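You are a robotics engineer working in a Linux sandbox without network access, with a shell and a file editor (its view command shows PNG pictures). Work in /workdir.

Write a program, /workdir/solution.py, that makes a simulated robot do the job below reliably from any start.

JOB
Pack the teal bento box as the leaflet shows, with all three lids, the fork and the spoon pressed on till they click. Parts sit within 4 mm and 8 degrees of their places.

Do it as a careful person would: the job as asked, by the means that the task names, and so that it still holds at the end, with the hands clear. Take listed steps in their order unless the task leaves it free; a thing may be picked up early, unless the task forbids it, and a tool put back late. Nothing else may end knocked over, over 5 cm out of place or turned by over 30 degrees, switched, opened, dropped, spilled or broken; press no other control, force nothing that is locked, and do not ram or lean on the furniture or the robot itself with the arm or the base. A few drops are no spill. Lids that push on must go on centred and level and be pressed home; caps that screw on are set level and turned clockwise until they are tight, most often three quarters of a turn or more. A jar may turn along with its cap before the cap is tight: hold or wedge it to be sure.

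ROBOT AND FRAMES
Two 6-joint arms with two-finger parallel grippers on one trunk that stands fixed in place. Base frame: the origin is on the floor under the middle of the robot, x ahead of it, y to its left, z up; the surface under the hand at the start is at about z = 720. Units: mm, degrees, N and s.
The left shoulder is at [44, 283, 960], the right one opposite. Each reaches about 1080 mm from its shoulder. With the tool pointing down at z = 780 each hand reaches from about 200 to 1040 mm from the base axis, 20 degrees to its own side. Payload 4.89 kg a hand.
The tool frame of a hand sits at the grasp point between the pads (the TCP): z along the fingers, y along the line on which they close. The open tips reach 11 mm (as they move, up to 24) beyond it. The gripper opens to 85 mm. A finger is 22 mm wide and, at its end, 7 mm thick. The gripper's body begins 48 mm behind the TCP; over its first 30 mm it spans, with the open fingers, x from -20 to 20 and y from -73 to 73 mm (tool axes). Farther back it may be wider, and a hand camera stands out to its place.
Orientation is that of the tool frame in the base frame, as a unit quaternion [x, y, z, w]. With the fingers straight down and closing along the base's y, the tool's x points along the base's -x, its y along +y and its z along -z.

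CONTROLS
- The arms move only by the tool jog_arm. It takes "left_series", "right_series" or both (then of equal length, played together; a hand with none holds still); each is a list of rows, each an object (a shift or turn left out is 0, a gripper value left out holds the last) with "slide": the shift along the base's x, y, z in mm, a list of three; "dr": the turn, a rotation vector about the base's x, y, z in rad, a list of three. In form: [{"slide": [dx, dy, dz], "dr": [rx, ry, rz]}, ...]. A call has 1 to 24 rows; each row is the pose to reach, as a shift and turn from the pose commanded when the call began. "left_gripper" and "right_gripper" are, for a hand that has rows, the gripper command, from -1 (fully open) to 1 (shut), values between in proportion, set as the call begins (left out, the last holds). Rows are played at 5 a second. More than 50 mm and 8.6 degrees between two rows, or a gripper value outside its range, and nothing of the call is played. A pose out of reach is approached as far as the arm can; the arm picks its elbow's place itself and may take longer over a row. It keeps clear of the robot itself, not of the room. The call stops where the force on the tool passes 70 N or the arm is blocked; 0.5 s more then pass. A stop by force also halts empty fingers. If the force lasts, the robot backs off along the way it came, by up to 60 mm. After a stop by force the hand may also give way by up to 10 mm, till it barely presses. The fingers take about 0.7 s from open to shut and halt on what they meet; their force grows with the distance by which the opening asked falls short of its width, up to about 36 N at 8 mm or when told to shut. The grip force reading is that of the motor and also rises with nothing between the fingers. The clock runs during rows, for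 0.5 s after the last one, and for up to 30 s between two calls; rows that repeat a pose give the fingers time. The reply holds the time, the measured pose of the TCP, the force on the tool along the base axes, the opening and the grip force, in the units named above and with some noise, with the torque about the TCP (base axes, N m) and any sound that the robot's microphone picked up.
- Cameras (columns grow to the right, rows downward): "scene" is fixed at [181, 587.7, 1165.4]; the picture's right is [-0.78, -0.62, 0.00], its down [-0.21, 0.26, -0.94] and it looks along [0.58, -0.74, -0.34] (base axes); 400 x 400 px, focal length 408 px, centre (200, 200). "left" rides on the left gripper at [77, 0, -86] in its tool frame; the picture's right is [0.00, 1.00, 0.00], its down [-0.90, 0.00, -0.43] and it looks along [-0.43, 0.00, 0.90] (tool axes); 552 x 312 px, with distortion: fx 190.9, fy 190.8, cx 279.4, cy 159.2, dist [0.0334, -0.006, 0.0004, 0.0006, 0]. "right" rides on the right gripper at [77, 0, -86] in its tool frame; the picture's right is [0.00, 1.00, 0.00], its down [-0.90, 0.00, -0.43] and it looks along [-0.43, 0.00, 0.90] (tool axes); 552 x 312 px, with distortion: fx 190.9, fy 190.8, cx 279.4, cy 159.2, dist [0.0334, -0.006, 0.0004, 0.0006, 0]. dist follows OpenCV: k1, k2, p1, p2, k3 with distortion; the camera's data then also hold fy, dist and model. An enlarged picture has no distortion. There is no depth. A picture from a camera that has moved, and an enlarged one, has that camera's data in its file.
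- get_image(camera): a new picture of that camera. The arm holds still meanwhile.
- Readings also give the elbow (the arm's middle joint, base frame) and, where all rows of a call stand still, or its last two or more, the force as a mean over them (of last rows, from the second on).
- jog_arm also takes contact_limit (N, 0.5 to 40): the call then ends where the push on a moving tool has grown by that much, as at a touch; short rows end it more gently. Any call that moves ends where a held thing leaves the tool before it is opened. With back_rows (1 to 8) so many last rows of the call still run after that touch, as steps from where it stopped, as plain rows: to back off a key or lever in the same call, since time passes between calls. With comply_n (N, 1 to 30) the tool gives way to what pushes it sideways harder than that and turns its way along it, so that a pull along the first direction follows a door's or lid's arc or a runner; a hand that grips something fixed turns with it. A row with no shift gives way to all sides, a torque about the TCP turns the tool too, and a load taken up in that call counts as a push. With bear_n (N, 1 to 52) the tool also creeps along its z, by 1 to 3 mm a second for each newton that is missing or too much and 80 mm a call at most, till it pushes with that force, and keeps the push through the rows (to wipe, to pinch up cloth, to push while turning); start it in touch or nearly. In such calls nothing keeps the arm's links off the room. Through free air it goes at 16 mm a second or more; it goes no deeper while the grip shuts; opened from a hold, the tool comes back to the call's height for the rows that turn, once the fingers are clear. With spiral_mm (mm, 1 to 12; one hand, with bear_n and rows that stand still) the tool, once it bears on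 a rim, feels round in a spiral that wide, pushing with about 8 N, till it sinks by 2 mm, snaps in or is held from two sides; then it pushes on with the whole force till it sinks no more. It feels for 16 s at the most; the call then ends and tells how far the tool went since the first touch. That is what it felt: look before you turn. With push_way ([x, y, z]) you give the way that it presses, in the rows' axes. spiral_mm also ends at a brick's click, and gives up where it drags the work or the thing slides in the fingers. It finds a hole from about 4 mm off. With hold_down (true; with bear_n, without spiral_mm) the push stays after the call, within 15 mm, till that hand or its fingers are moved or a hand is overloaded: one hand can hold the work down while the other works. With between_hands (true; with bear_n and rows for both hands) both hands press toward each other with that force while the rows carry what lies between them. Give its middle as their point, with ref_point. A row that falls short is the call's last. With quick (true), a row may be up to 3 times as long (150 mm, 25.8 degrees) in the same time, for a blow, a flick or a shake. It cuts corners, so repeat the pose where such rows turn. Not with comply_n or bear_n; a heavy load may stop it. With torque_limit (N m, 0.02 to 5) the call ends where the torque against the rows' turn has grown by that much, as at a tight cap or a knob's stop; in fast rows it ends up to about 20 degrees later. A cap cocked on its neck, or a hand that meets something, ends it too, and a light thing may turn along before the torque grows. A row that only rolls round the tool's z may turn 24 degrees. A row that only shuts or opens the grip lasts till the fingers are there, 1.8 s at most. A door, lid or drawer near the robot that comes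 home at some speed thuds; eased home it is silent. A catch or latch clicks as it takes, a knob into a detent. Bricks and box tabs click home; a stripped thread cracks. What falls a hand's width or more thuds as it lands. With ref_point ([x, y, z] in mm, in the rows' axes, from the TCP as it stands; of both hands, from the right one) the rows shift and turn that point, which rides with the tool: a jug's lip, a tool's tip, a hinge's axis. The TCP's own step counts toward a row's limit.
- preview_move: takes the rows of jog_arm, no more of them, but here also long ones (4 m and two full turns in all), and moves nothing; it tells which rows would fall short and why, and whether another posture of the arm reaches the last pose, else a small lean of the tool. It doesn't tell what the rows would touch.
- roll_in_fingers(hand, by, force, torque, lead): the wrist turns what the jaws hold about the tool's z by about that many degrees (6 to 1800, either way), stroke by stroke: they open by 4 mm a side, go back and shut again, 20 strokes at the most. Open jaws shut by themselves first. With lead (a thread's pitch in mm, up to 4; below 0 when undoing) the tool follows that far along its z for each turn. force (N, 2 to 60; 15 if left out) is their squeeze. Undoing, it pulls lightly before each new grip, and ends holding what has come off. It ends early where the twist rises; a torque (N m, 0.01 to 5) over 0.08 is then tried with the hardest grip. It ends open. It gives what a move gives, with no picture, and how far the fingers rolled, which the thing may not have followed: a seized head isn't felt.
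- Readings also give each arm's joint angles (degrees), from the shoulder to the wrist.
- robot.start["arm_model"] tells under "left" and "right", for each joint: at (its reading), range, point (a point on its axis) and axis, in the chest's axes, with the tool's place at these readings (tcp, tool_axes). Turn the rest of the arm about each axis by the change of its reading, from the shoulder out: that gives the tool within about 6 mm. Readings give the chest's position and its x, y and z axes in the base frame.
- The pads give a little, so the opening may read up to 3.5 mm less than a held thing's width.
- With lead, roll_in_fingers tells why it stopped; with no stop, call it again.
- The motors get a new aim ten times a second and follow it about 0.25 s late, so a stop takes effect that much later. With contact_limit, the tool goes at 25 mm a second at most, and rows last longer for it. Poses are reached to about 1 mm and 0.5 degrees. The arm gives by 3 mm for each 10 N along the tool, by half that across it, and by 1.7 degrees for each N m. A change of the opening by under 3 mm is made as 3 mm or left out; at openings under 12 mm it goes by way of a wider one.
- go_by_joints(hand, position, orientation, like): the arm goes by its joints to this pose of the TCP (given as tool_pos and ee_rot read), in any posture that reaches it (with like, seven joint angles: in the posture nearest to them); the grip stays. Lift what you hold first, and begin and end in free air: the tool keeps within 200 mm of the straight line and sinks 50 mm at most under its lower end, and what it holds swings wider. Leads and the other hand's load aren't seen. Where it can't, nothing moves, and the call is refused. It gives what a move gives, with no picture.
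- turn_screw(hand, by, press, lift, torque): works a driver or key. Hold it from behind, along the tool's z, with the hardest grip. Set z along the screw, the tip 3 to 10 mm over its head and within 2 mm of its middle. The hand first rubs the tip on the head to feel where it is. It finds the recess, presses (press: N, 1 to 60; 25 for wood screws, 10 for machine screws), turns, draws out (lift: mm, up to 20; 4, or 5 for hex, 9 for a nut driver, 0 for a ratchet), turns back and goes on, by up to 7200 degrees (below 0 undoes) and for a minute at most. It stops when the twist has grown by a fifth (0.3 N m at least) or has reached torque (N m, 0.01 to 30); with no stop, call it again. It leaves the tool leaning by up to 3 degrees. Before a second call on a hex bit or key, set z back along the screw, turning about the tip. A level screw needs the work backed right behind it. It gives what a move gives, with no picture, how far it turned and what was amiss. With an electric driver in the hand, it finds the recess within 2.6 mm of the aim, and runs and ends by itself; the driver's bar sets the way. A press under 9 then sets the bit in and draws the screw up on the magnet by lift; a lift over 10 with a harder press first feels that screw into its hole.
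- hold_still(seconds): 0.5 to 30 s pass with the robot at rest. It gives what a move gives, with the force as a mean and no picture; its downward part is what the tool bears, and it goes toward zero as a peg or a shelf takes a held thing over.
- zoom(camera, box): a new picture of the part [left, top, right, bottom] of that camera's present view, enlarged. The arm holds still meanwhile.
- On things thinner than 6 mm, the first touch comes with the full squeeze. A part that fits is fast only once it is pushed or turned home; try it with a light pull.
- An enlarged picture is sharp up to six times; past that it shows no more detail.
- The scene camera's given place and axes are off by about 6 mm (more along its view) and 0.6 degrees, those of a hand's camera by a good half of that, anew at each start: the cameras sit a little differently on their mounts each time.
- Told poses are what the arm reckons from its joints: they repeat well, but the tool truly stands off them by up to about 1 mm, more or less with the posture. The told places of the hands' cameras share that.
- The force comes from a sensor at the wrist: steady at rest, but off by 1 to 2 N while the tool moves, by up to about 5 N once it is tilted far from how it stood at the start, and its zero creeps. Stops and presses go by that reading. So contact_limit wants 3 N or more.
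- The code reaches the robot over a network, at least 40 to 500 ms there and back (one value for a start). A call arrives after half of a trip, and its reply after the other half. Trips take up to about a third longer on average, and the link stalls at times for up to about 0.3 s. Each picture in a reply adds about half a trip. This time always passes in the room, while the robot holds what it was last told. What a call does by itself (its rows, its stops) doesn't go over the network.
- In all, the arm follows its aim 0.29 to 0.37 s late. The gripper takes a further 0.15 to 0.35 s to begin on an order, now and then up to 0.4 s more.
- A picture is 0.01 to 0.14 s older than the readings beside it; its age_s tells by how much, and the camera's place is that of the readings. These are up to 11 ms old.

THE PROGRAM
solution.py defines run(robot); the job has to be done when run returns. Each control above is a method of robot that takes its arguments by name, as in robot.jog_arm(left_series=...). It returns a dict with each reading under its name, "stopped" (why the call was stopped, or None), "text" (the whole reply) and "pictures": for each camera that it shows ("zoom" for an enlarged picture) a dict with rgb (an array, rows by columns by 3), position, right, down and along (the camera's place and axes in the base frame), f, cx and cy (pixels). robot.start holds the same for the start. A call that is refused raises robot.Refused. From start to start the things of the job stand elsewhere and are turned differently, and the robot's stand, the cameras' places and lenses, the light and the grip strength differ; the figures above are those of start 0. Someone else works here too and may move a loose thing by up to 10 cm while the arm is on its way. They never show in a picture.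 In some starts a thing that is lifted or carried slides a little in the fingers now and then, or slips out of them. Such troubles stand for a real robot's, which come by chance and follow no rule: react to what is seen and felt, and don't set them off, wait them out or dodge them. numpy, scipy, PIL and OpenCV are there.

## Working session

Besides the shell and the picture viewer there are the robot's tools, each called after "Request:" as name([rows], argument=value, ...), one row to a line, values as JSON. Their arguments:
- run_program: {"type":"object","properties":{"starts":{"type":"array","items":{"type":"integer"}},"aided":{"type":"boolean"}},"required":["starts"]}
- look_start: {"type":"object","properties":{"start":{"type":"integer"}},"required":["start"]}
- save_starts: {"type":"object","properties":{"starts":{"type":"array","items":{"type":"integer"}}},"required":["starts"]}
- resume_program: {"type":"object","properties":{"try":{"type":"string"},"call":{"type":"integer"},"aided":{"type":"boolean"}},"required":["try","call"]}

Start 0 reads:
t: 0.0
left_tool_pos: [597.7, 221.3, 1069.6]
left_ee_rot: [0.0, 1.0, -0.001, 0.002]
left_contact_force: [0.0, 0.0, 0.0]
left_torque: [0.0, 0.0, 0.0]
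left_grip_width: 85.1
left_grasp_force: 0.0
left_joint angles: [6.8, 9.5, 0.0, 90.4, 100.1, 89.9, 6.8]
left_elbow: [129.0, 405.0, 1379.1]
right_tool_pos: [651.1, -297.1, 977.8]
right_ee_rot: [-0.001, 1.0, 0.0, 0.0]
right_contact_force: [0.0, 0.0, 0.0]
right_torque: [0.0, 0.0, 0.0]
right_grip_width: 85.1
right_grasp_force: 0.0
right_joint angles: [-1.1, 17.1, 0.0, 94.8, 111.9, 90.0, -1.1]
right_elbow: [185.0, -415.1, 1366.0]
chest position: [0.0, -0.0, 960.1]
chest axes: [[1.0, 0.0004, 0.0], [-0.0004, 1.0, 0.0], [0.0, 0.0, 1.0]]
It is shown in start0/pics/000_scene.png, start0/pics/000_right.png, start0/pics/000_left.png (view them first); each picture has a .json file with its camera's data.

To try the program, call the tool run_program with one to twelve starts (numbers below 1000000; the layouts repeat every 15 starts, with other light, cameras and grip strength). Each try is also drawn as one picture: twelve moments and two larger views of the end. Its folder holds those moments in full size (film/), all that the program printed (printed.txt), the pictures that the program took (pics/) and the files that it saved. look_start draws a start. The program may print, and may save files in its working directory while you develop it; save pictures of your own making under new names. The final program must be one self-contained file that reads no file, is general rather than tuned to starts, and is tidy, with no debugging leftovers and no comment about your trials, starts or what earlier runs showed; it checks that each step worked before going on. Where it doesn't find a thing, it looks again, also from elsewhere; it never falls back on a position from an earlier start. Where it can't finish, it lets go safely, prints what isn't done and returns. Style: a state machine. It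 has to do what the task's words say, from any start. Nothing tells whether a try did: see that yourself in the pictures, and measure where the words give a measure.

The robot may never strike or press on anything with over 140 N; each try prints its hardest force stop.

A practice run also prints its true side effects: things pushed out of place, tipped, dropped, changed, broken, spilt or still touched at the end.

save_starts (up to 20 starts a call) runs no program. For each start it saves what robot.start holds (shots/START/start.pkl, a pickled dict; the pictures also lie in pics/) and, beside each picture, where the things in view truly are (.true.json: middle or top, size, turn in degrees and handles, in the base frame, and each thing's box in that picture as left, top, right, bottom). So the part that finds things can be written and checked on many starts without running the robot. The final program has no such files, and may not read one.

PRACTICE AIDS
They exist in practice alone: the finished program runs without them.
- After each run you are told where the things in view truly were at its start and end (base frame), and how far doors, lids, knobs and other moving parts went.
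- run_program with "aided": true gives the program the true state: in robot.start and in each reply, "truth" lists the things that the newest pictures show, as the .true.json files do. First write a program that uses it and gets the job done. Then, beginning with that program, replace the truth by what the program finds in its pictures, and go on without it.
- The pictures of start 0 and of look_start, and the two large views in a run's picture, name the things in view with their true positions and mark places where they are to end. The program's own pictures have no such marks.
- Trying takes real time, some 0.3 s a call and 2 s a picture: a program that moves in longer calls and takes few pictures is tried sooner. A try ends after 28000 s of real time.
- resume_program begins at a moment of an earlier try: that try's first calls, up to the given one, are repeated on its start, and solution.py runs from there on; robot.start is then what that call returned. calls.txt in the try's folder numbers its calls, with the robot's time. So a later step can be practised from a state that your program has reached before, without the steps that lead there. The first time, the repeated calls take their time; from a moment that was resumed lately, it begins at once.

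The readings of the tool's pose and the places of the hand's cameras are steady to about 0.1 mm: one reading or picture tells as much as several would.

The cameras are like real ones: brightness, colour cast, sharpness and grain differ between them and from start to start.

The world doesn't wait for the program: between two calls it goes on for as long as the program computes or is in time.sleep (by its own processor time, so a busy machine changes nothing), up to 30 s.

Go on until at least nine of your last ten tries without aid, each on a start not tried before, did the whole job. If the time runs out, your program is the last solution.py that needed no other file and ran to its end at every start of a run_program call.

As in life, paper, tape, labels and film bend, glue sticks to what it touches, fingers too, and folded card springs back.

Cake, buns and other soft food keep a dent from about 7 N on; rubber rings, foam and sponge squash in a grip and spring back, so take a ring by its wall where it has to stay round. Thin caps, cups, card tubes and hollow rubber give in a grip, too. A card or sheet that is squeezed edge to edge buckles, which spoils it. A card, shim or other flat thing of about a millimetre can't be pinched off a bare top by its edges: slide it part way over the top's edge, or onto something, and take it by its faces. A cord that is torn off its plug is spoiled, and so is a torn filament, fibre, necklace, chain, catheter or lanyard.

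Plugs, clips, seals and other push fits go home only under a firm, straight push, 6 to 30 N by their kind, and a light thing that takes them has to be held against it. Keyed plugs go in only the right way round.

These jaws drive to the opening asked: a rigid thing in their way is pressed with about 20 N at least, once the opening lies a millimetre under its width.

```bash
cd /workdir; ls -laR . | head -50; cat start0/pics/*.json; nproc; free -g; python3 -V; pip list 2>/dev/null | head -50
```

```text
.:
total 16
drwxr-xr-x  4 agent agent 4096 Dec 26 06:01 .
drwxr-xr-x 22 root  root  4096 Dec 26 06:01 ..
drwxr-xr-x  2 agent agent 4096 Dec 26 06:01 pics
drwxr-xr-x  3 agent agent 4096 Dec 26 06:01 start0

./pics:
total 8
drwxr-xr-x 2 agent agent 4096 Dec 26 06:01 .
drwxr-xr-x 4 agent agent 4096 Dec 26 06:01 ..

./start0:
total 12
drwxr-xr-x 3 agent agent 4096 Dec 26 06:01 .
drwxr-xr-x 4 agent agent 4096 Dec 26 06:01 ..
drwxr-xr-x 2 agent agent 4096 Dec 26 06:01 pics

./start0/pics:
total 820
drwxr-xr-x 2 agent agent   4096 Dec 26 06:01 .
drwxr-xr-x 3 agent agent   4096 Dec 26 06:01 ..
-rw-r--r-- 1 agent agent    270 Jan  1  1970 000_left.json
-rw-r--r-- 1 agent agent 264166 Jan  1  1970 000_left.png
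-rw-r--r-- 1 agent agent    271 Jan  1  1970 000_right.json
-rw-r--r-- 1 agent agent 279572 Jan  1  1970 000_right.png
-rw-r--r-- 1 agent agent    196 Jan  1  1970 000_scene.json
-rw-r--r-- 1 agent agent 268105 Jan  1  1970 000_scene.png
{"position": [519.9, 222.3, 1155.9], "right": [-0.0001, 1.0, -0.0015], "down": [0.901, 0.0008, 0.4338], "along": [0.4338, -0.0014, -0.901], "f": 190.9, "cx": 279.4, "cy": 159.2, "fy": 190.8, "dist": [0.0334, -0.006, 0.0004, 0.0006, 0], "model": "radial", "age_s": 0.117}{"position": [574.5, -296.3, 1063.9], "right": [-0.0002, 1.0, -0.0006], "down": [0.9024, 0.0004, 0.431], "along": [0.431, -0.0004, -0.9024], "f": 190.9, "cx": 279.4, "cy": 159.2, "fy": 190.8, "dist": [0.0334, -0.006, 0.0004, 0.0006, 0], "model": "radial", "age_s": 0.118}{"position": [181.0, 587.7, 1165.4], "right": [-0.7839, -0.6209, 0.0], "down": [-0.2086, 0.2634, -0.9419], "along": [0.5848, -0.7383, -0.336], "f": 408.4, "cx": 200.0, "cy": 200.0, "age_s": 0.124}2
               total        used        free      shared  buff/cache   available
Mem:               3           0           3           0           0           3
Swap:              0           0           0
Python 3.13.15
```

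View /workdir/start0/pics/000_scene.png

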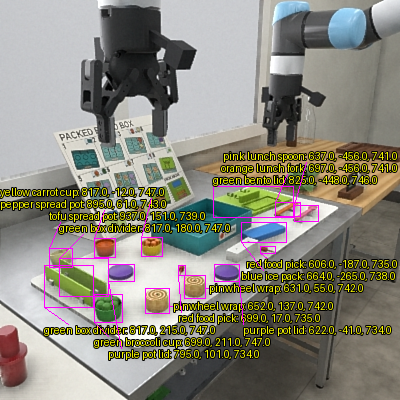

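View /workdir/start0/pics/000_right.png

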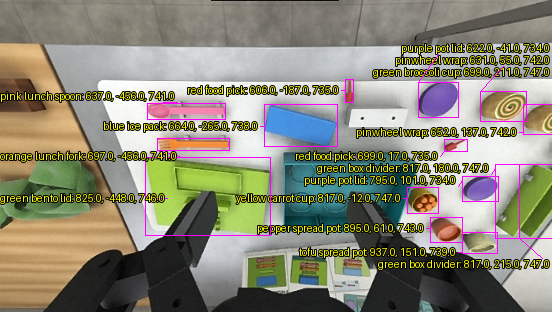

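View /workdir/start0/pics/000_left.png

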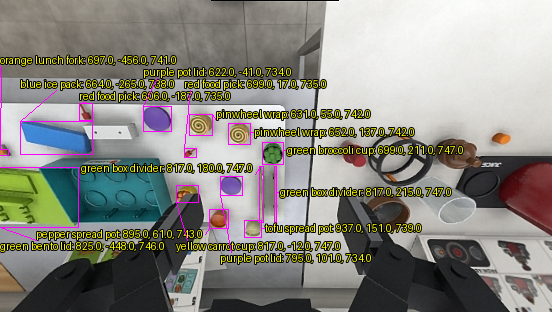

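Request:
save_starts(starts=[0,1,2,3,4,5,6,7,8,9,10,11,12,13,14])

```text
shots/0: start.pkl, pics/000_scene.true.json, pics/000_right.true.json, pics/000_left.true.json
shots/1: start.pkl, pics/000_scene.true.json, pics/000_right.true.json, pics/000_left.true.json
shots/2: start.pkl, pics/000_scene.true.json, pics/000_right.true.json, pics/000_left.true.json
shots/3: start.pkl, pics/000_scene.true.json, pics/000_right.true.json, pics/000_left.true.json
shots/4: start.pkl, pics/000_scene.true.json, pics/000_right.true.json, pics/000_left.true.json
shots/5: start.pkl, pics/000_scene.true.json, pics/000_right.true.json, pics/000_left.true.json
shots/6: start.pkl, pics/000_scene.true.json, pics/000_right.true.json, pics/000_left.true.json
shots/7: start.pkl, pics/000_scene.true.json, pics/000_right.true.json, pics/000_left.true.json
shots/8: start.pkl, pics/000_scene.true.json, pics/000_right.true.json, pics/000_left.true.json
shots/9: start.pkl, pics/000_scene.true.json, pics/000_right.true.json, pics/000_left.true.json
shots/10: start.pkl, pics/000_scene.true.json, pics/000_right.true.json, pics/000_left.true.json
shots/11: start.pkl, pics/000_scene.true.json, pics/000_right.true.json, pics/000_left.true.json
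shots/12: start.pkl, pics/000_scene.true.json, pics/000_right.true.json, pics/000_left.true.json
shots/13: start.pkl, pics/000_scene.true.json, pics/000_right.true.json, pics/000_left.true.json
shots/14: start.pkl, pics/000_scene.true.json, pics/000_right.true.json, pics/000_left.true.json
```

Request:
look_start(start=1)

```text
t: 0.0
left_tool_pos: [531.9, 177.3, 1022.6]
left_ee_rot: [0.0, 1.0, 0.0, 0.0]
left_contact_force: [0.0, 0.0, 0.0]
left_torque: [0.0, 0.0, 0.0]
left_grip_width: 85.3
left_grasp_force: 0.1
left_joint angles: [12.6, 5.4, 0.0, 102.2, 107.6, 90.0, 12.6]
left_elbow: [96.9, 403.9, 1383.1]
right_tool_pos: [503.0, -246.6, 1046.6]
right_ee_rot: [0.0, 1.0, 0.0, 0.0]
right_contact_force: [0.0, 0.0, 0.0]
right_torque: [0.0, 0.0, 0.0]
right_grip_width: 85.3
right_grasp_force: 0.0
right_joint angles: [5.0, -3.2, 0.0, 107.3, 104.1, 90.0, 5.0]
right_elbow: [36.1, -415.1, 1384.1]
chest position: [-0.1, 0.0, 960.0]
chest axes: [[1.0, 0.0, 0.0], [0.0, 1.0, 0.0], [0.0, 0.0, 1.0]]
pictures: runs/002_start1/pics/000_scene.png, runs/002_start1/pics/000_right.png, runs/002_start1/pics/000_left.png
```

```bash
cd /workdir; ls -R shots/0 runs; for f in shots/0/pics/*.true.json; do echo $f; cat $f; echo; done; python3 -c "
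import pickle
s=pickle.load(open('shots/0/start.pkl','rb'))
for k,v in s.items():
    if k=='pictures':
        for c,p in v.items(): print(c,{a:(b if a!='rgb' else b.shape) for a,b in p.items()})
    else: print(k,v)
"; python3 -c "import cv2,scipy,numpy;print(cv2.__version__,scipy.__version__,numpy.__version__)"
```

```text
runs:
002_start1

runs/002_start1:
pics

runs/002_start1/pics:
000_left.json
000_left.png
000_right.json
000_right.png
000_scene.json
000_scene.png

shots/0:
pics
start.pkl

shots/0/pics:
000_left.json
000_left.png
000_left.true.json
000_right.json
000_right.png
000_right.true.json
000_scene.json
000_scene.png
000_scene.true.json
shots/0/pics/000_left.true.json
{"time_s": 0.0, "things": [{"name": "green box divider", "centre": [817.0, 215.0, 747.0], "size": [3.0, 150.0, 36.0], "yaw": -90.0, "tilt": 0, "foot_top_z": [729.0, 765.0], "box": [274, 166, 276, 222]}, {"name": "green box divider", "centre": [817.0, 180.0, 747.0], "size": [3.0, 150.0, 36.0], "yaw": -90.0, "tilt": 0, "foot_top_z": [729.0, 765.0], "box": [259, 166, 263, 222]}, {"name": "tofu spread pot", "centre": [937.0, 151.0, 739.0], "size": [47.0, 47.0, 28.0], "yaw": 167.0, "tilt": 17, "foot_top_z": [718.0, 761.0], "box": [244, 220, 261, 237]}, {"name": "pepper spread pot", "centre": [895.0, 61.0, 743.0], "size": [47.0, 47.0, 28.0], "yaw": -179.0, "tilt": 0, "foot_top_z": [729.0, 757.0], "box": [209, 209, 228, 228]}, {"name": "green broccoli cup", "centre": [699.0, 211.0, 747.0], "size": [48.0, 48.0, 36.0], "yaw": -168.0, "tilt": 0, "foot_top_z": [729.0, 765.0], "box": [262, 142, 283, 164]}, {"name": "yellow carrot cup", "centre": [817.0, -12.0, 747.0], "size": [48.0, 48.0, 36.0], "yaw": -21.0, "tilt": 0, "foot_top_z": [729.0, 765.0], "box": [176, 185, 198, 202]}, {"name": "pinwheel wrap",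 "centre": [652.0, 137.0, 742.0], "size": [42.0, 42.0, 26.0], "yaw": 86.0, "tilt": 0, "foot_top_z": [729.0, 755.0], "box": [228, 123, 250, 144]}, {"name": "red food pick", "centre": [606.0, -187.0, 735.0], "size": [13.0, 13.0, 35.0], "yaw": 97.0, "tilt": 88, "foot_top_z": [728.0, 742.0], "box": [79, 103, 92, 120]}, {"name": "pinwheel wrap", "centre": [631.0, 55.0, 742.0], "size": [42.0, 42.0, 26.0], "yaw": 63.0, "tilt": 0, "foot_top_z": [729.0, 755.0], "box": [189, 114, 212, 135]}, {"name": "red food pick", "centre": [699.0, 17.0, 735.0], "size": [13.0, 13.0, 35.0], "yaw": 34.0, "tilt": 88, "foot_top_z": [728.0, 742.0], "box": [184, 148, 196, 157]}, {"name": "blue ice pack", "centre": [664.0, -265.0, 738.0], "size": [120.0, 46.0, 18.0], "yaw": -104.0, "tilt": 0, "foot_top_z": [729.0, 747.0], "box": [20, 121, 92, 154]}, {"name": "purple pot lid", "centre": [795.0, 101.0, 734.0], "size": [54.0, 54.0, 10.0], "yaw": -39.0, "tilt": 0, "foot_top_z": [729.0, 739.0], "box": [220, 176, 242, 195]}, {"name": "purple pot lid", "centre": [622.0, -41.0, 734.0], "size": [54.0, 54.0, 10.0], "yaw": -10.0, "tilt": 0, "foot_top_z": [729.0, 739.0], "box": [143, 106, 171, 131]}, {"name": "green bento lid", "centre": [825.0, -448.0, 746.0], "size": [236.0, 166.0, 35.0], "yaw": 83.0, "tilt": 0, "foot_top_z": [729.0, 764.0], "box": [-6, 167, 78, 227]}, {"name": "orange lunch fork", "centre": [697.0, -456.0, 741.0], "size": [126.0, 22.0, 9.0], "yaw": -90.0, "tilt": 0, "foot_top_z": [737.0, 746.0], "box": [-5, 149, 8, 155]}, {"name": "pink lunch spoon", "centre": [637.0, -456.0, 741.0], "size": [126.0, 26.0, 9.0], "yaw": -90.0, "tilt": 0, "foot_top_z": [737.0, 746.0]}]}
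shots/0/pics/000_right.true.json
{"time_s": 0.0, "things": [{"name": "green box divider", "centre": [817.0, 215.0, 747.0], "size": [3.0, 150.0, 36.0], "yaw": -90.0, "tilt": 0, "foot_top_z": [729.0, 765.0], "box": [519, 164, 566, 238]}, {"name": "green box divider", "centre": [817.0, 180.0, 747.0], "size": [3.0, 150.0, 36.0], "yaw": -90.0, "tilt": 0, "foot_top_z": [729.0, 765.0], "box": [495, 164, 559, 238]}, {"name": "tofu spread pot", "centre": [937.0, 151.0, 739.0], "size": [47.0, 47.0, 28.0], "yaw": 167.0, "tilt": 17, "foot_top_z": [718.0, 761.0], "box": [462, 232, 497, 253]}, {"name": "pepper spread pot", "centre": [895.0, 61.0, 743.0], "size": [47.0, 47.0, 28.0], "yaw": -179.0, "tilt": 0, "foot_top_z": [729.0, 757.0], "box": [430, 217, 462, 242]}, {"name": "green broccoli cup", "centre": [699.0, 211.0, 747.0], "size": [48.0, 48.0, 36.0], "yaw": -168.0, "tilt": 0, "foot_top_z": [729.0, 765.0], "box": [553, 134, 566, 158]}, {"name": "yellow carrot cup", "centre": [817.0, -12.0, 747.0], "size": [48.0, 48.0, 36.0], "yaw": -21.0, "tilt": 0, "foot_top_z": [729.0, 765.0], "box": [407, 187, 438, 213]}, {"name": "pinwheel wrap", "centre": [652.0, 137.0, 742.0], "size": [42.0, 42.0, 26.0], "yaw": 86.0, "tilt": 0, "foot_top_z": [729.0, 755.0], "box": [523, 104, 566, 134]}, {"name": "red food pick", "centre": [606.0, -187.0, 735.0], "size": [13.0, 13.0, 35.0], "yaw": 97.0, "tilt": 88, "foot_top_z": [728.0, 742.0], "box": [345, 79, 353, 102]}, {"name": "pinwheel wrap", "centre": [631.0, 55.0, 742.0], "size": [42.0, 42.0, 26.0], "yaw": 63.0, "tilt": 0, "foot_top_z": [729.0, 755.0], "box": [480, 91, 526, 121]}, {"name": "red food pick", "centre": [699.0, 17.0, 735.0], "size": [13.0, 13.0, 35.0], "yaw": 34.0, "tilt": 88, "foot_top_z": [728.0, 742.0], "box": [444, 139, 467, 151]}, {"name":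 "blue ice pack", "centre": [664.0, -265.0, 738.0], "size": [120.0, 46.0, 18.0], "yaw": -104.0, "tilt": 0, "foot_top_z": [729.0, 747.0], "box": [264, 104, 337, 146]}, {"name": "purple pot lid", "centre": [795.0, 101.0, 734.0], "size": [54.0, 54.0, 10.0], "yaw": -39.0, "tilt": 0, "foot_top_z": [729.0, 739.0], "box": [462, 176, 498, 201]}, {"name": "purple pot lid", "centre": [622.0, -41.0, 734.0], "size": [54.0, 54.0, 10.0], "yaw": -10.0, "tilt": 0, "foot_top_z": [729.0, 739.0], "box": [418, 82, 458, 117]}, {"name": "green bento lid", "centre": [825.0, -448.0, 746.0], "size": [236.0, 166.0, 35.0], "yaw": 83.0, "tilt": 0, "foot_top_z": [729.0, 764.0], "box": [145, 157, 270, 235]}, {"name": "orange lunch fork", "centre": [697.0, -456.0, 741.0], "size": [126.0, 22.0, 9.0], "yaw": -90.0, "tilt": 0, "foot_top_z": [737.0, 746.0], "box": [157, 138, 229, 150]}, {"name": "pink lunch spoon", "centre": [637.0, -456.0, 741.0], "size": [126.0, 26.0, 9.0], "yaw": -90.0, "tilt": 0, "foot_top_z": [737.0, 746.0], "box": [147, 103, 225, 119]}]}
shots/0/pics/000_scene.true.json
{"time_s": 0.0, "things": [{"name": "green box divider", "centre": [817.0, 215.0, 747.0], "size": [3.0, 150.0, 36.0], "yaw": -90.0, "tilt": 0, "foot_top_z": [729.0, 765.0], "box": [44, 265, 93, 307]}, {"name": "green box divider", "centre": [817.0, 180.0, 747.0], "size": [3.0, 150.0, 36.0], "yaw": -90.0, "tilt": 0, "foot_top_z": [729.0, 765.0], "box": [59, 258, 108, 296]}, {"name": "tofu spread pot", "centre": [937.0, 151.0, 739.0], "size": [47.0, 47.0, 28.0], "yaw": 167.0, "tilt": 17, "foot_top_z": [718.0, 761.0], "box": [49, 248, 72, 267]}, {"name": "pepper spread pot", "centre": [895.0, 61.0, 743.0], "size": [47.0, 47.0, 28.0], "yaw": -179.0, "tilt": 0, "foot_top_z": [729.0, 757.0], "box": [94, 238, 115, 257]}, {"name":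 "green broccoli cup", "centre": [699.0, 211.0, 747.0], "size": [48.0, 48.0, 36.0], "yaw": -168.0, "tilt": 0, "foot_top_z": [729.0, 765.0], "box": [94, 294, 122, 322]}, {"name": "yellow carrot cup", "centre": [817.0, -12.0, 747.0], "size": [48.0, 48.0, 36.0], "yaw": -21.0, "tilt": 0, "foot_top_z": [729.0, 765.0], "box": [141, 237, 162, 256]}, {"name": "pinwheel wrap", "centre": [652.0, 137.0, 742.0], "size": [42.0, 42.0, 26.0], "yaw": 86.0, "tilt": 0, "foot_top_z": [729.0, 755.0], "box": [145, 288, 169, 313]}, {"name": "red food pick", "centre": [606.0, -187.0, 735.0], "size": [13.0, 13.0, 35.0], "yaw": 97.0, "tilt": 88, "foot_top_z": [728.0, 742.0], "box": [260, 246, 275, 253]}, {"name": "pinwheel wrap", "centre": [631.0, 55.0, 742.0], "size": [42.0, 42.0, 26.0], "yaw": 63.0, "tilt": 0, "foot_top_z": [729.0, 755.0], "box": [184, 275, 205, 298]}, {"name": "red food pick", "centre": [699.0, 17.0, 735.0], "size": [13.0, 13.0, 35.0], "yaw": 34.0, "tilt": 88, "foot_top_z": [728.0, 742.0], "box": [178, 265, 185, 275]}, {"name": "blue ice pack", "centre": [664.0, -265.0, 738.0], "size": [120.0, 46.0, 18.0], "yaw": -104.0, "tilt": 0, "foot_top_z": [729.0, 747.0], "box": [241, 222, 286, 242]}, {"name": "purple pot lid", "centre": [795.0, 101.0, 734.0], "size": [54.0, 54.0, 10.0], "yaw": -39.0, "tilt": 0, "foot_top_z": [729.0, 739.0], "box": [108, 264, 134, 281]}, {"name": "purple pot lid", "centre": [622.0, -41.0, 734.0], "size": [54.0, 54.0, 10.0], "yaw": -10.0, "tilt": 0, "foot_top_z": [729.0, 739.0], "box": [214, 264, 239, 281]}, {"name": "green bento lid", "centre": [825.0, -448.0, 746.0], "size": [236.0, 166.0, 35.0], "yaw": 83.0, "tilt": 0, "foot_top_z": [729.0, 764.0], "box": [213, 186, 293, 217]}, {"name": "orange lunch fork", "centre": [697.0, -456.0, 741.0], "size": [126.0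, 22.0, 9.0], "yaw": -90.0, "tilt": 0, "foot_top_z": [737.0, 746.0], "box": [275, 202, 300, 216]}, {"name": "pink lunch spoon", "centre": [637.0, -456.0, 741.0], "size": [126.0, 26.0, 9.0], "yaw": -90.0, "tilt": 0, "foot_top_z": [737.0, 746.0], "box": [294, 205, 318, 221]}]}
stopped None
text t: 0.0
left_tool_pos: [597.7, 221.3, 1069.6]
left_ee_rot: [0.0, 1.0, -0.001, 0.002]
left_contact_force: [0.0, 0.0, 0.0]
left_torque: [0.0, 0.0, 0.0]
left_grip_width: 85.1
left_grasp_force: 0.0
left_joint angles: [6.8, 9.5, 0.0, 90.4, 100.1, 89.9, 6.8]
left_elbow: [129.0, 405.0, 1379.1]
right_tool_pos: [651.1, -297.1, 977.8]
right_ee_rot: [-0.001, 1.0, 0.0, 0.0]
right_contact_force: [0.0, 0.0, 0.0]
right_torque: [0.0, 0.0, 0.0]
right_grip_width: 85.1
right_grasp_force: 0.0
right_joint angles: [-1.1, 17.1, 0.0, 94.8, 111.9, 90.0, -1.1]
right_elbow: [185.0, -415.1, 1366.0]
chest position: [0.0, -0.0, 960.1]
chest axes: [[1.0, 0.0004, 0.0], [-0.0004, 1.0, 0.0], [0.0, 0.0, 1.0]]
t 0.0
left_tool_pos [597.7, 221.3, 1069.6]
left_ee_rot [0.0, 1.0, -0.001, 0.002]
left_contact_force [0.0, 0.0, 0.0]
left_torque [0.0, 0.0, 0.0]
left_grip_width 85.1
left_grasp_force 0.0
left_joint angles [6.8, 9.5, 0.0, 90.4, 100.1, 89.9, 6.8]
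left_elbow [129.0, 405.0, 1379.1]
right_tool_pos [651.1, -297.1, 977.8]
right_ee_rot [-0.001, 1.0, 0.0, 0.0]
right_contact_force [0.0, 0.0, 0.0]
right_torque [0.0, 0.0, 0.0]
right_grip_width 85.1
right_grasp_force 0.0
right_joint angles [-1.1, 17.1, 0.0, 94.8, 111.9, 90.0, -1.1]
right_elbow [185.0, -415.1, 1366.0]
chest position [0.0, -0.0, 960.1]
chest axes [[1.0, 0.0004, 0.0], [-0.0004, 1.0, 0.0], [0.0, 0.0, 1.0]]
scene {'position': array([ 181. ,  587.7, 1165.4]), 'right': array([-0.7839, -0.6209,  0.    ]), 'down': array([-0.2086,  0.2634, -0.9419]), 'along': array([ 0.5848, -0.7383, -0.336 ]), 'f': 408.4, 'cx': 200.0, 'cy': 200.0, 'age_s': 0.124, 'rgb': (400, 400, 3)}
right {'position': array([ 574.5, -296.3, 1063.9]), 'right': array([-2.e-04,  1.e+00, -6.e-04]), 'down': array([9.024e-01, 4.000e-04, 4.310e-01]), 'along': array([ 4.310e-01, -4.000e-04, -9.024e-01]), 'f': 190.9, 'cx': 279.4, 'cy': 159.2, 'fy': 190.8, 'dist': array([ 0.0334, -0.006 ,  0.0004,  0.0006,  0.    ]), 'model': 'radial', 'age_s': 0.118, 'rgb': (312, 552, 3)}
left {'position': array([ 519.9,  222.3, 1155.9]), 'right': array([-1.0e-04,  1.0e+00, -1.5e-03]), 'down': array([9.010e-01, 8.000e-04, 4.338e-01]), 'along': array([ 0.4338, -0.0014, -0.901 ]), 'f': 190.9, 'cx': 279.4, 'cy': 159.2, 'fy': 190.8, 'dist': array([ 0.0334, -0.006 ,  0.0004,  0.0006,  0.    ]), 'model': 'radial', 'age_s': 0.117, 'rgb': (312, 552, 3)}
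arm_model {'left': {'at': [6.76, 9.55, 0.0, 90.41, 100.12, 89.95, 6.79], 'range': [[-170.0, 170.0], [-95.0, 112.0], [0.0, 0.0], [2.0, 164.0], [-66.0, 273.0], [-170.0, 170.0], [-175.0, 175.0]], 'point': [[60.0, 420.0, 0.0], [43.8, 283.0, 0.0], [43.8, 283.0, 0.0], [129.2, 404.7, 419.1], [512.6, 359.3, 351.3], [497.7, 233.2, 351.3], [597.2, 221.3, 251.6]], 'axis': [[0.0, 0.0, -1.0], [0.1177, 0.993, 0.0], [0.0, 0.0, 0.0], [0.1177, 0.993, 0.0], [-0.1177, -0.993, 0.0], [0.993, -0.1177, 0.0029], [-0.0028, 0.0012, 1.0]], 'slides': [False, False, False, False, False, False, False], 'tcp': [597.6, 221.1, 109.6], 'tool_axes': [[-1.0, -0.0005, -0.0028], [-0.0004, 1.0, -0.0012], [0.0028, -0.0012, -1.0]]}, 'right': {'at': [-1.09, 17.09, 0.0, 94.81, 111.89, 90.0, -1.13], 'range': [[-170.0, 170.0], [-95.0, 112.0], [0.0, 0.0], [2.0, 164.0], [-66.0, 273.0], [-170.0, 170.0], [-175.0, 175.0]], 'point': [[60.0, -420.0, 0.0], [62.6, -282.0, 0.0], [62.6, -282.0, 0.0], [185.0, -415.4, 406.2], [548.7, -422.3, 260.0], [551.1, -295.4, 260.0], [651.1, -297.3, 160.0]], 'axis': [[0.0, 0.0, 1.0], [0.0191, 0.9998, 0.0], [0.0, 0.0, 0.0], [0.0191, 0.9998, 0.0], [-0.0191, -0.9998, 0.0], [-0.9998, 0.0191, 0.0002], [-0.0002, -0.0001, -1.0]], 'slides': [False, False, False, False, False, False, False], 'tcp': [651.0, -297.3, 18.0], 'tool_axes': [[-1.0, -0.0006, 0.0002], [-0.0006, 1.0, -0.0001], [-0.0002, -0.0001, -1.0]]}}
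4.12.0 1.16.1 2.3.5
```

View /workdir/runs/002_start1/pics/000_scene.png

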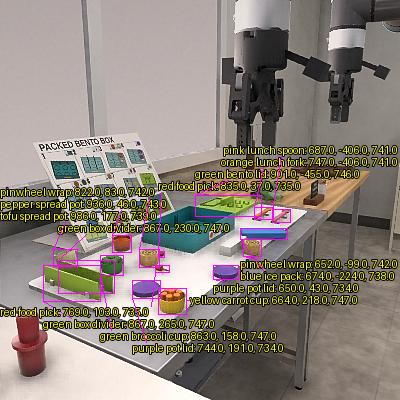

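```bash
cd /workdir; python3 -c "
import json,pickle
for s in range(15):
    T={}
    for c in ['scene','left','right']:
        for t in json.load(open(f'shots/{s}/pics/000_{c}.true.json'))['things']:
            T[(t['name'],tuple(t['centre']))]=t
    st=pickle.load(open(f'shots/{s}/start.pkl','rb'))
    print('---',s,st['left_tool_pos'],st['right_tool_pos'], st['pictures']['scene']['position'], st['pictures']['left']['f'])
    for k in sorted(T): t=T[k]; print('  ',t['name'],t['centre'],t['yaw'],t['tilt'], t['size'] if s<2 else '')
" > /tmp/all.txt; head -90 /tmp/all.txt; python3 -c "
import cv2,numpy as np
ims=[cv2.imread(f'shots/{s}/pics/000_scene.png') for s in range(15)]
ims.append(np.zeros_like(ims[0]))
cv2.imwrite('/tmp/m.png',np.vstack([np.hstack(ims[i*4:i*4+4]) for i in range(4)]))
"
```

```text
--- 0 [597.7, 221.3, 1069.6] [651.1, -297.1, 977.8] [ 181.   587.7 1165.4] 190.9
   blue ice pack [664.0, -265.0, 738.0] -104.0 0 [120.0, 46.0, 18.0]
   green bento lid [825.0, -448.0, 746.0] 83.0 0 [236.0, 166.0, 35.0]
   green box divider [817.0, 180.0, 747.0] -90.0 0 [3.0, 150.0, 36.0]
   green box divider [817.0, 215.0, 747.0] -90.0 0 [3.0, 150.0, 36.0]
   green broccoli cup [699.0, 211.0, 747.0] -168.0 0 [48.0, 48.0, 36.0]
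   orange lunch fork [697.0, -456.0, 741.0] -90.0 0 [126.0, 22.0, 9.0]
   pepper spread pot [895.0, 61.0, 743.0] -179.0 0 [47.0, 47.0, 28.0]
   pink lunch spoon [637.0, -456.0, 741.0] -90.0 0 [126.0, 26.0, 9.0]
   pinwheel wrap [631.0, 55.0, 742.0] 63.0 0 [42.0, 42.0, 26.0]
   pinwheel wrap [652.0, 137.0, 742.0] 86.0 0 [42.0, 42.0, 26.0]
   purple pot lid [622.0, -41.0, 734.0] -10.0 0 [54.0, 54.0, 10.0]
   purple pot lid [795.0, 101.0, 734.0] -39.0 0 [54.0, 54.0, 10.0]
   red food pick [606.0, -187.0, 735.0] 97.0 88 [13.0, 13.0, 35.0]
   red food pick [699.0, 17.0, 735.0] 34.0 88 [13.0, 13.0, 35.0]
   tofu spread pot [937.0, 151.0, 739.0] 167.0 17 [47.0, 47.0, 28.0]
   yellow carrot cup [817.0, -12.0, 747.0] -21.0 0 [48.0, 48.0, 36.0]
--- 1 [531.9, 177.3, 1022.6] [503.0, -246.6, 1046.6] [ 304.9  712.1 1072. ] 190.9
   blue ice pack [674.0, -224.0, 738.0] 32.0 0 [120.0, 46.0, 18.0]
   green bento lid [901.0, -455.0, 746.0] -88.0 3 [236.0, 166.0, 35.0]
   green box divider [867.0, 230.0, 747.0] -90.0 0 [3.0, 150.0, 36.0]
   green box divider [867.0, 265.0, 747.0] -90.0 0 [3.0, 150.0, 36.0]
   green broccoli cup [863.0, 158.0, 747.0] -81.0 0 [48.0, 48.0, 36.0]
   orange lunch fork [747.0, -406.0, 741.0] -90.0 0 [126.0, 22.0, 9.0]
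   pepper spread pot [936.0, 46.0, 743.0] 36.0 0 [47.0, 47.0, 28.0]
   pink lunch spoon [687.0, -406.0, 741.0] -90.0 0 [126.0, 26.0, 9.0]
   pinwheel wrap [652.0, -99.0, 742.0] 2.0 0 [42.0, 42.0, 26.0]
   pinwheel wrap [822.0, 83.0, 742.0] 77.0 0 [42.0, 42.0, 26.0]
   purple pot lid [650.0, 43.0, 734.0] 167.0 0 [54.0, 54.0, 10.0]
   purple pot lid [744.0, 191.0, 734.0] 78.0 0 [54.0, 54.0, 10.0]
   red food pick [769.0, 103.0, 735.0] 91.0 88 [13.0, 13.0, 35.0]
   red food pick [835.0, 37.0, 735.0] -84.0 88 [13.0, 13.0, 35.0]
   tofu spread pot [986.0, 177.0, 739.0] 94.0 18 [47.0, 47.0, 28.0]
   yellow carrot cup [664.0, 218.0, 747.0] -14.0 0 [48.0, 48.0, 36.0]
--- 2 [638.0, 392.8, 1001.8] [573.0, -224.2, 984.8] [ 173.  -877.4 1146.6] 190.9
   blue ice pack [607.0, -122.0, 738.0] 71.0 0 
   green bento lid [848.0, -373.0, 746.0] 95.0 0 
   green box divider [817.0, 330.0, 747.0] -90.0 0 
   green box divider [817.0, 365.0, 747.0] -90.0 0 
   green broccoli cup [835.0, 238.0, 747.0] -147.0 0 
   orange lunch fork [697.0, -306.0, 741.0] -90.0 0 
   pepper spread pot [909.0, 161.0, 743.0] -14.0 0 
   pink lunch spoon [637.0, -306.0, 741.0] -90.0 0 
   pinwheel wrap [611.0, 295.0, 742.0] -12.0 0 
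   pinwheel wrap [706.0, 128.0, 742.0] -155.0 0 
   purple pot lid [609.0, 108.0, 734.0] 92.0 0 
   purple pot lid [914.0, 252.0, 734.0] 177.0 0 
   red food pick [706.0, 318.0, 735.0] 95.0 88 
   red food pick [778.0, -164.0, 735.0] 107.0 88 
   tofu spread pot [714.0, 245.0, 743.0] -101.0 0 
   yellow carrot cup [797.0, 165.0, 747.0] -90.0 0 
--- 3 [654.8, 356.6, 1031.2] [721.2, -341.4, 995.9] [ 115.7 1090.1 1140.6] 190.9
   blue ice pack [614.0, -195.0, 738.0] 57.0 0 
   green bento lid [829.0, -360.0, 746.0] -90.0 0 
   green box divider [817.0, 280.0, 747.0] -90.0 0 
   green box divider [817.0, 315.0, 747.0] -90.0 0 
   green broccoli cup [790.0, 229.0, 747.0] -61.0 0 
   orange lunch fork [697.0, -356.0, 741.0] -90.0 0 
   pepper spread pot [877.0, 115.0, 743.0] -90.0 0 
   pink lunch spoon [637.0, -356.0, 741.0] -90.0 0 
   pinwheel wrap [581.0, 254.0, 739.0] 21.0 20 
   pinwheel wrap [708.0, 134.0, 742.0] 92.0 0 
   purple pot lid [586.0, -45.0, 732.0] -91.0 16 
   purple pot lid [616.0, 93.0, 734.0] -103.0 0 
   red food pick [790.0, 61.0, 735.0] 173.0 88 
   red food pick [817.0, 121.0, 735.0] -127.0 88 
   tofu spread pot [935.0, 203.0, 739.0] 64.0 18 
   yellow carrot cup [653.0, 279.0, 747.0] 172.0 0 
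--- 4 [612.8, 380.7, 974.7] [700.5, -272.4, 1016.2] [  50.1  642.4 1114.2] 190.9
   blue ice pack [627.0, -31.0, 735.0] -95.0 13 
   green bento lid [879.0, -310.0, 746.0] -90.0 0 
   green box divider [867.0, 330.0, 747.0] -90.0 0 
   green box divider [867.0, 365.0, 747.0] -90.0 0 
   green broccoli cup [860.0, 250.0, 747.0] 16.0 0 
   orange lunch fork [747.0, -306.0, 741.0] -90.0 0 
   pepper spread pot [944.0, 221.0, 743.0] 32.0 0 
   pink lunch spoon [687.0, -306.0, 741.0] -90.0 0 
   pinwheel wrap [652.0, 268.0, 742.0] -55.0 0 
   pinwheel wrap [777.0, 141.0, 742.0] -127.0 0 
   purple pot lid [663.0, 113.0, 734.0] 123.0 0 
   purple pot lid [731.0, 365.0, 734.0] -25.0 0 
   red food pick [647.0, -156.0, 735.0] -92.0 88 
   red food pick [729.0, 54.0, 735.0] 175.0 88 
   tofu spread pot [741.0, 289.0, 743.0] -5.0 0 
   yellow carrot cup [847.0, 165.0, 747.0] -90.0 0 
--- 5 [664.6, 281.5, 982.4] [638.1, -218.0, 1021.1] [  267.5 -1117.7  1403.2] 190.9
   blue ice pack [716.0, -160.0, 738.0] 173.0 0 
   green bento lid [929.0, -360.0, 746.0] -90.0 0 
   green box divider [917.0, 280.0, 747.0] -90.0 0 
   green box divider [917.0, 315.0, 747.0] -90.0 0 
```

View /tmp/m.png

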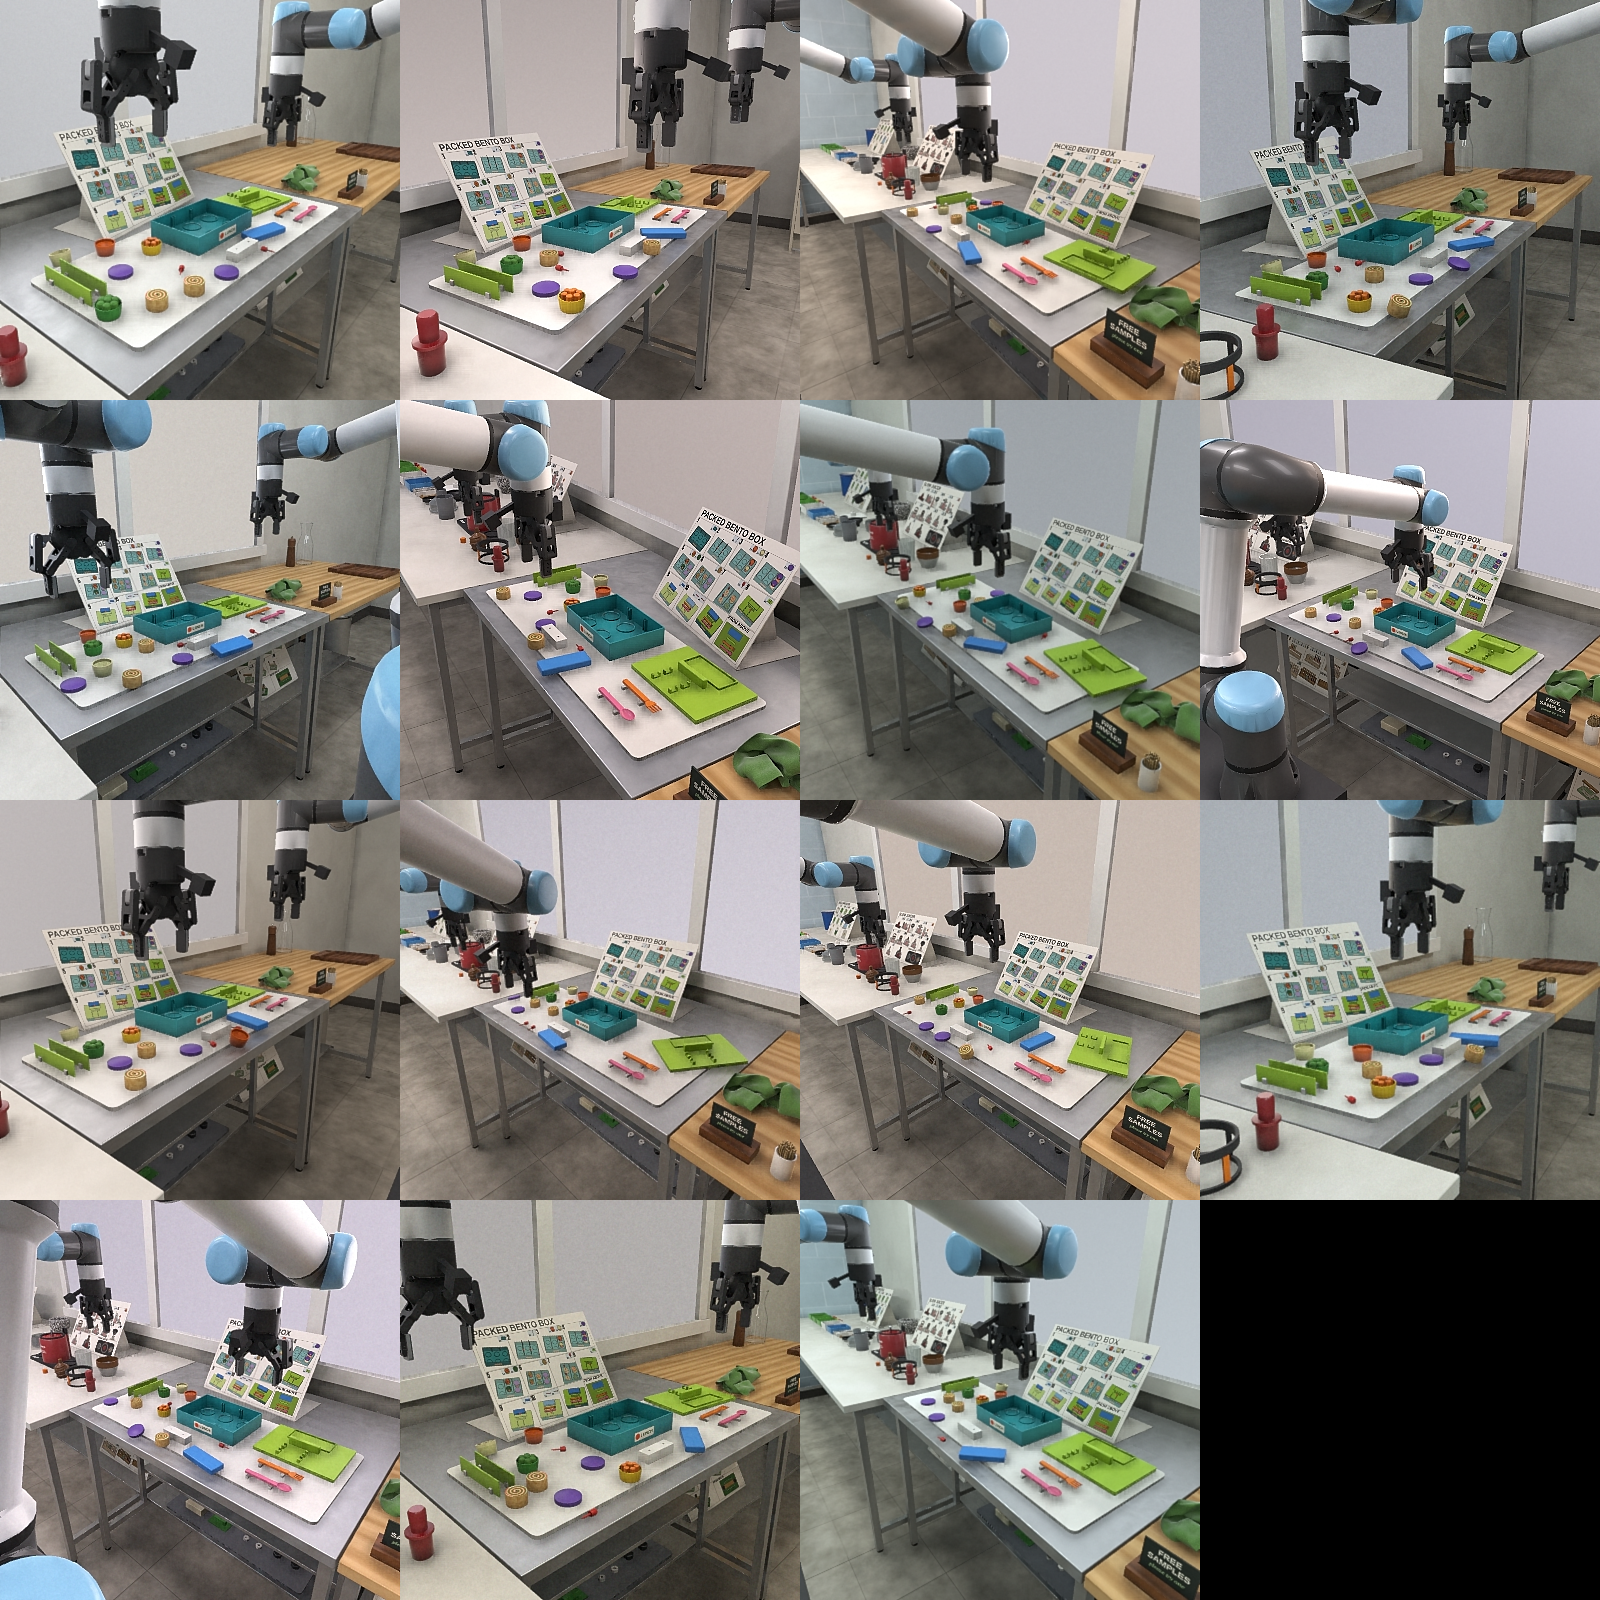

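```bash
cd /workdir; python3 -c "
import json,pickle
ab={'blue ice pack':'ice','green bento lid':'LID','green box divider':'div','green broccoli cup':'broc','orange lunch fork':'fork','pepper spread pot':'pep','pink lunch spoon':'spoon','pinwheel wrap':'wrap','purple pot lid':'plid','red food pick':'pick','tofu spread pot':'tofu','yellow carrot cup':'carr'}
for s in range(15):
    T={}
    for c in ['scene','left','right']:
        for t in json.load(open(f'shots/{s}/pics/000_{c}.true.json'))['things']:
            T[(t['name'],tuple(t['centre']))]=t
    f=[T[k] for k in T if 'fork' in k[0]][0]['centre']
    ox,oy=f[0]+120,f[1]+300
    print(s,'org',ox,oy,' '.join('%s(%d,%d,%d;%d%s)'%(ab.get(k[0],k[0]),T[k]['centre'][0]-ox,T[k]['centre'][1]-oy,T[k]['centre'][2]-729,T[k]['yaw'],(' T%d'%T[k]['tilt'] if T[k]['tilt'] not in(0,88) else '')) for k in sorted(T) if 'div' not in k[0] and 'fork' not in k[0] and 'spoon' not in k[0]))
"
cat > solution.py <<'EOF'
import numpy as np, cv2, pickle
def run(robot):
    s=robot.start
    r=robot.zoom(camera='scene', box=[30,110,190,260])
    print(r['text'])
    print({k:v for k,v in r['pictures']['zoom'].items() if k!='rgb'}, r['pictures']['zoom']['rgb'].shape)
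    r=robot.zoom(camera='right', box=[280,130,420,240])
    print(r['text'])
    print({k:v for k,v in r['pictures']['zoom'].items() if k!='rgb'}, r['pictures']['zoom']['rgb'].shape)
    r=robot.jog_arm(right_series=[{'slide':[0,0,10]}])
    print(r['text'], r.keys(), r['pictures'].keys())
    print([a for a in dir(robot) if not a.startswith('_')])
EOF
```

```text
0 org 817.0 -156.0 ice(-153,-109,9;-104) LID(8,-292,17;83) broc(-118,367,18;-168) pep(78,217,14;-179) wrap(-186,211,13;63) wrap(-165,293,13;86) plid(-195,115,5;-10) plid(-22,257,5;-39) pick(-211,-31,6;97) pick(-118,173,6;34) tofu(120,307,10;167 T17) carr(0,144,18;-21)
1 org 867.0 -106.0 ice(-193,-118,9;32) LID(34,-349,17;-88 T3) broc(-4,264,18;-81) pep(69,152,14;36) wrap(-215,7,13;2) wrap(-45,189,13;77) plid(-217,149,5;167) plid(-123,297,5;78) pick(-98,209,6;91) pick(-32,143,6;-84) tofu(119,283,10;94 T18) carr(-203,324,18;-14)
2 org 817.0 -6.0 ice(-210,-116,9;71) LID(31,-367,17;95) broc(18,244,18;-147) pep(92,167,14;-14) wrap(-206,301,13;-12) wrap(-111,134,13;-155) plid(-208,114,5;92) plid(97,258,5;177) pick(-111,324,6;95) pick(-39,-158,6;107) tofu(-103,251,14;-101) carr(-20,171,18;-90)
3 org 817.0 -56.0 ice(-203,-139,9;57) LID(12,-304,17;-90) broc(-27,285,18;-61) pep(60,171,14;-90) wrap(-236,310,10;21 T20) wrap(-109,190,13;92) plid(-231,11,3;-91 T16) plid(-201,149,5;-103) pick(-27,117,6;173) pick(0,177,6;-127) tofu(118,259,10;64 T18) carr(-164,335,18;172)
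4 org 867.0 -6.0 ice(-240,-25,6;-95 T13) LID(12,-304,17;-90) broc(-7,256,18;16) pep(77,227,14;32) wrap(-215,274,13;-55) wrap(-90,147,13;-127) plid(-204,119,5;123) plid(-136,371,5;-25) pick(-220,-150,6;-92) pick(-138,60,6;175) tofu(-126,295,14;-5) carr(-20,171,18;-90)
5 org 917.0 -56.0 ice(-201,-104,9;173) LID(12,-304,17;-90) broc(6,258,18;116) pep(60,171,14;-90) wrap(-220,15,13;25) wrap(-192,322,13;-12) plid(-158,96,5;151) plid(-116,280,5;3) pick(-136,-54,6;-2) pick(-109,154,6;-87) tofu(99,252,14;151) carr(-55,144,18;-123)
6 org 917.0 -156.0 ice(-171,-114,9;-54) LID(7,-362,17;-99) broc(-35,231,18;-76) pep(-100,152,14;139) wrap(-215,18,13;-95) wrap(-24,144,13;-22) plid(-239,133,2;-84 T13) plid(81,195,5;92) pick(-164,258,6;10) pick(2,-165,6;115) tofu(-242,297,10;-138 T16) carr(-154,349,18;20)
7 org 917.0 -106.0 ice(-177,-160,9;-111) LID(12,-304,17;-90) broc(-40,274,18;50) pep(60,171,14;-90) wrap(-171,329,13;-94) wrap(-131,147,13;-46) plid(-236,25,2;1 T14) plid(-135,248,5;-65) pick(-225,86,6;-103) pick(-219,161,6;62) tofu(90,276,14;73) carr(-18,137,18;-143)
8 org 817.0 -6.0 ice(-183,-109,9;169) LID(12,-304,17;-90) broc(-18,282,18;139) pep(-237,18,11;115 T19) wrap(-196,317,13;-60) wrap(-113,208,13;93) plid(-180,131,5;90) plid(-103,278,5;167) pick(-196,73,6;-115) pick(-185,-48,6;-86) tofu(117,256,11;-5 T19) carr(-20,171,18;-90)
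9 org 917.0 -6.0 ice(-221,-15,9;-98) LID(53,-381,17;-34) broc(-20,266,18;-90) pep(84,184,14;75) wrap(-100,266,13;-90) wrap(-92,154,13;-137) plid(-174,275,5;-104) plid(-117,403,3;94 T16) pick(-225,150,6;82) pick(-224,103,6;102) tofu(98,270,14;-62) carr(-9,150,18;-161)
10 org 867.0 -6.0 ice(-33,-203,9;173) LID(75,-372,16;-159 T3) broc(-111,211,18;-81) pep(56,184,14;37) wrap(-236,-87,10;61 T20) wrap(-115,360,13;-110) plid(-224,51,5;20) plid(-220,153,5;46) pick(-212,298,6;77) pick(-162,-111,6;-25) tofu(102,272,14;-18) carr(-20,216,18;176)
11 org 917.0 -56.0 ice(-194,-84,9;17) LID(12,-304,17;-90) broc(-8,284,18;92) pep(-31,156,14;20) wrap(-239,19,9;98 T17) wrap(-106,229,13;2) plid(-180,221,5;90) plid(-170,92,5;-60) pick(-143,358,6;-114) pick(-81,-164,6;-162) tofu(87,214,14;121) carr(-179,300,18;-11)
12 org 817.0 -6.0 ice(-212,-120,9;82) LID(12,-304,17;-90) broc(20,272,18;-8) pep(60,171,14;-90) wrap(-219,30,13;26) wrap(-109,280,13;127) plid(-227,141,5;24 T20) plid(-151,377,5;32) pick(-121,-124,6;-179) pick(-35,196,6;89) tofu(93,247,14;163) carr(-89,158,18;-179)
13 org 817.0 -106.0 ice(-181,-106,9;-46) LID(5,-361,17;83) broc(-20,266,18;-90) pep(92,167,14;-84) wrap(-114,358,13;103) wrap(-94,296,13;-79) plid(-172,281,5;107) plid(-100,149,5;162) pick(-233,284,-3;-1) pick(4,161,6;-38) tofu(114,285,11;-85 T21) carr(-198,135,18;-144)
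14 org 817.0 44.0 ice(-213,-117,9;-44) LID(12,-304,17;-90) broc(-20,266,18;-90) pep(60,171,14;-90) wrap(-113,180,13;-30) wrap(-100,266,13;-90) plid(-202,163,5;37) plid(-167,299,5;-103) pick(-252,42,-3;-169) tofu(122,249,10;-23 T15) white prep board(-60,-24,7;-90) carr(-20,171,18;-90)
```

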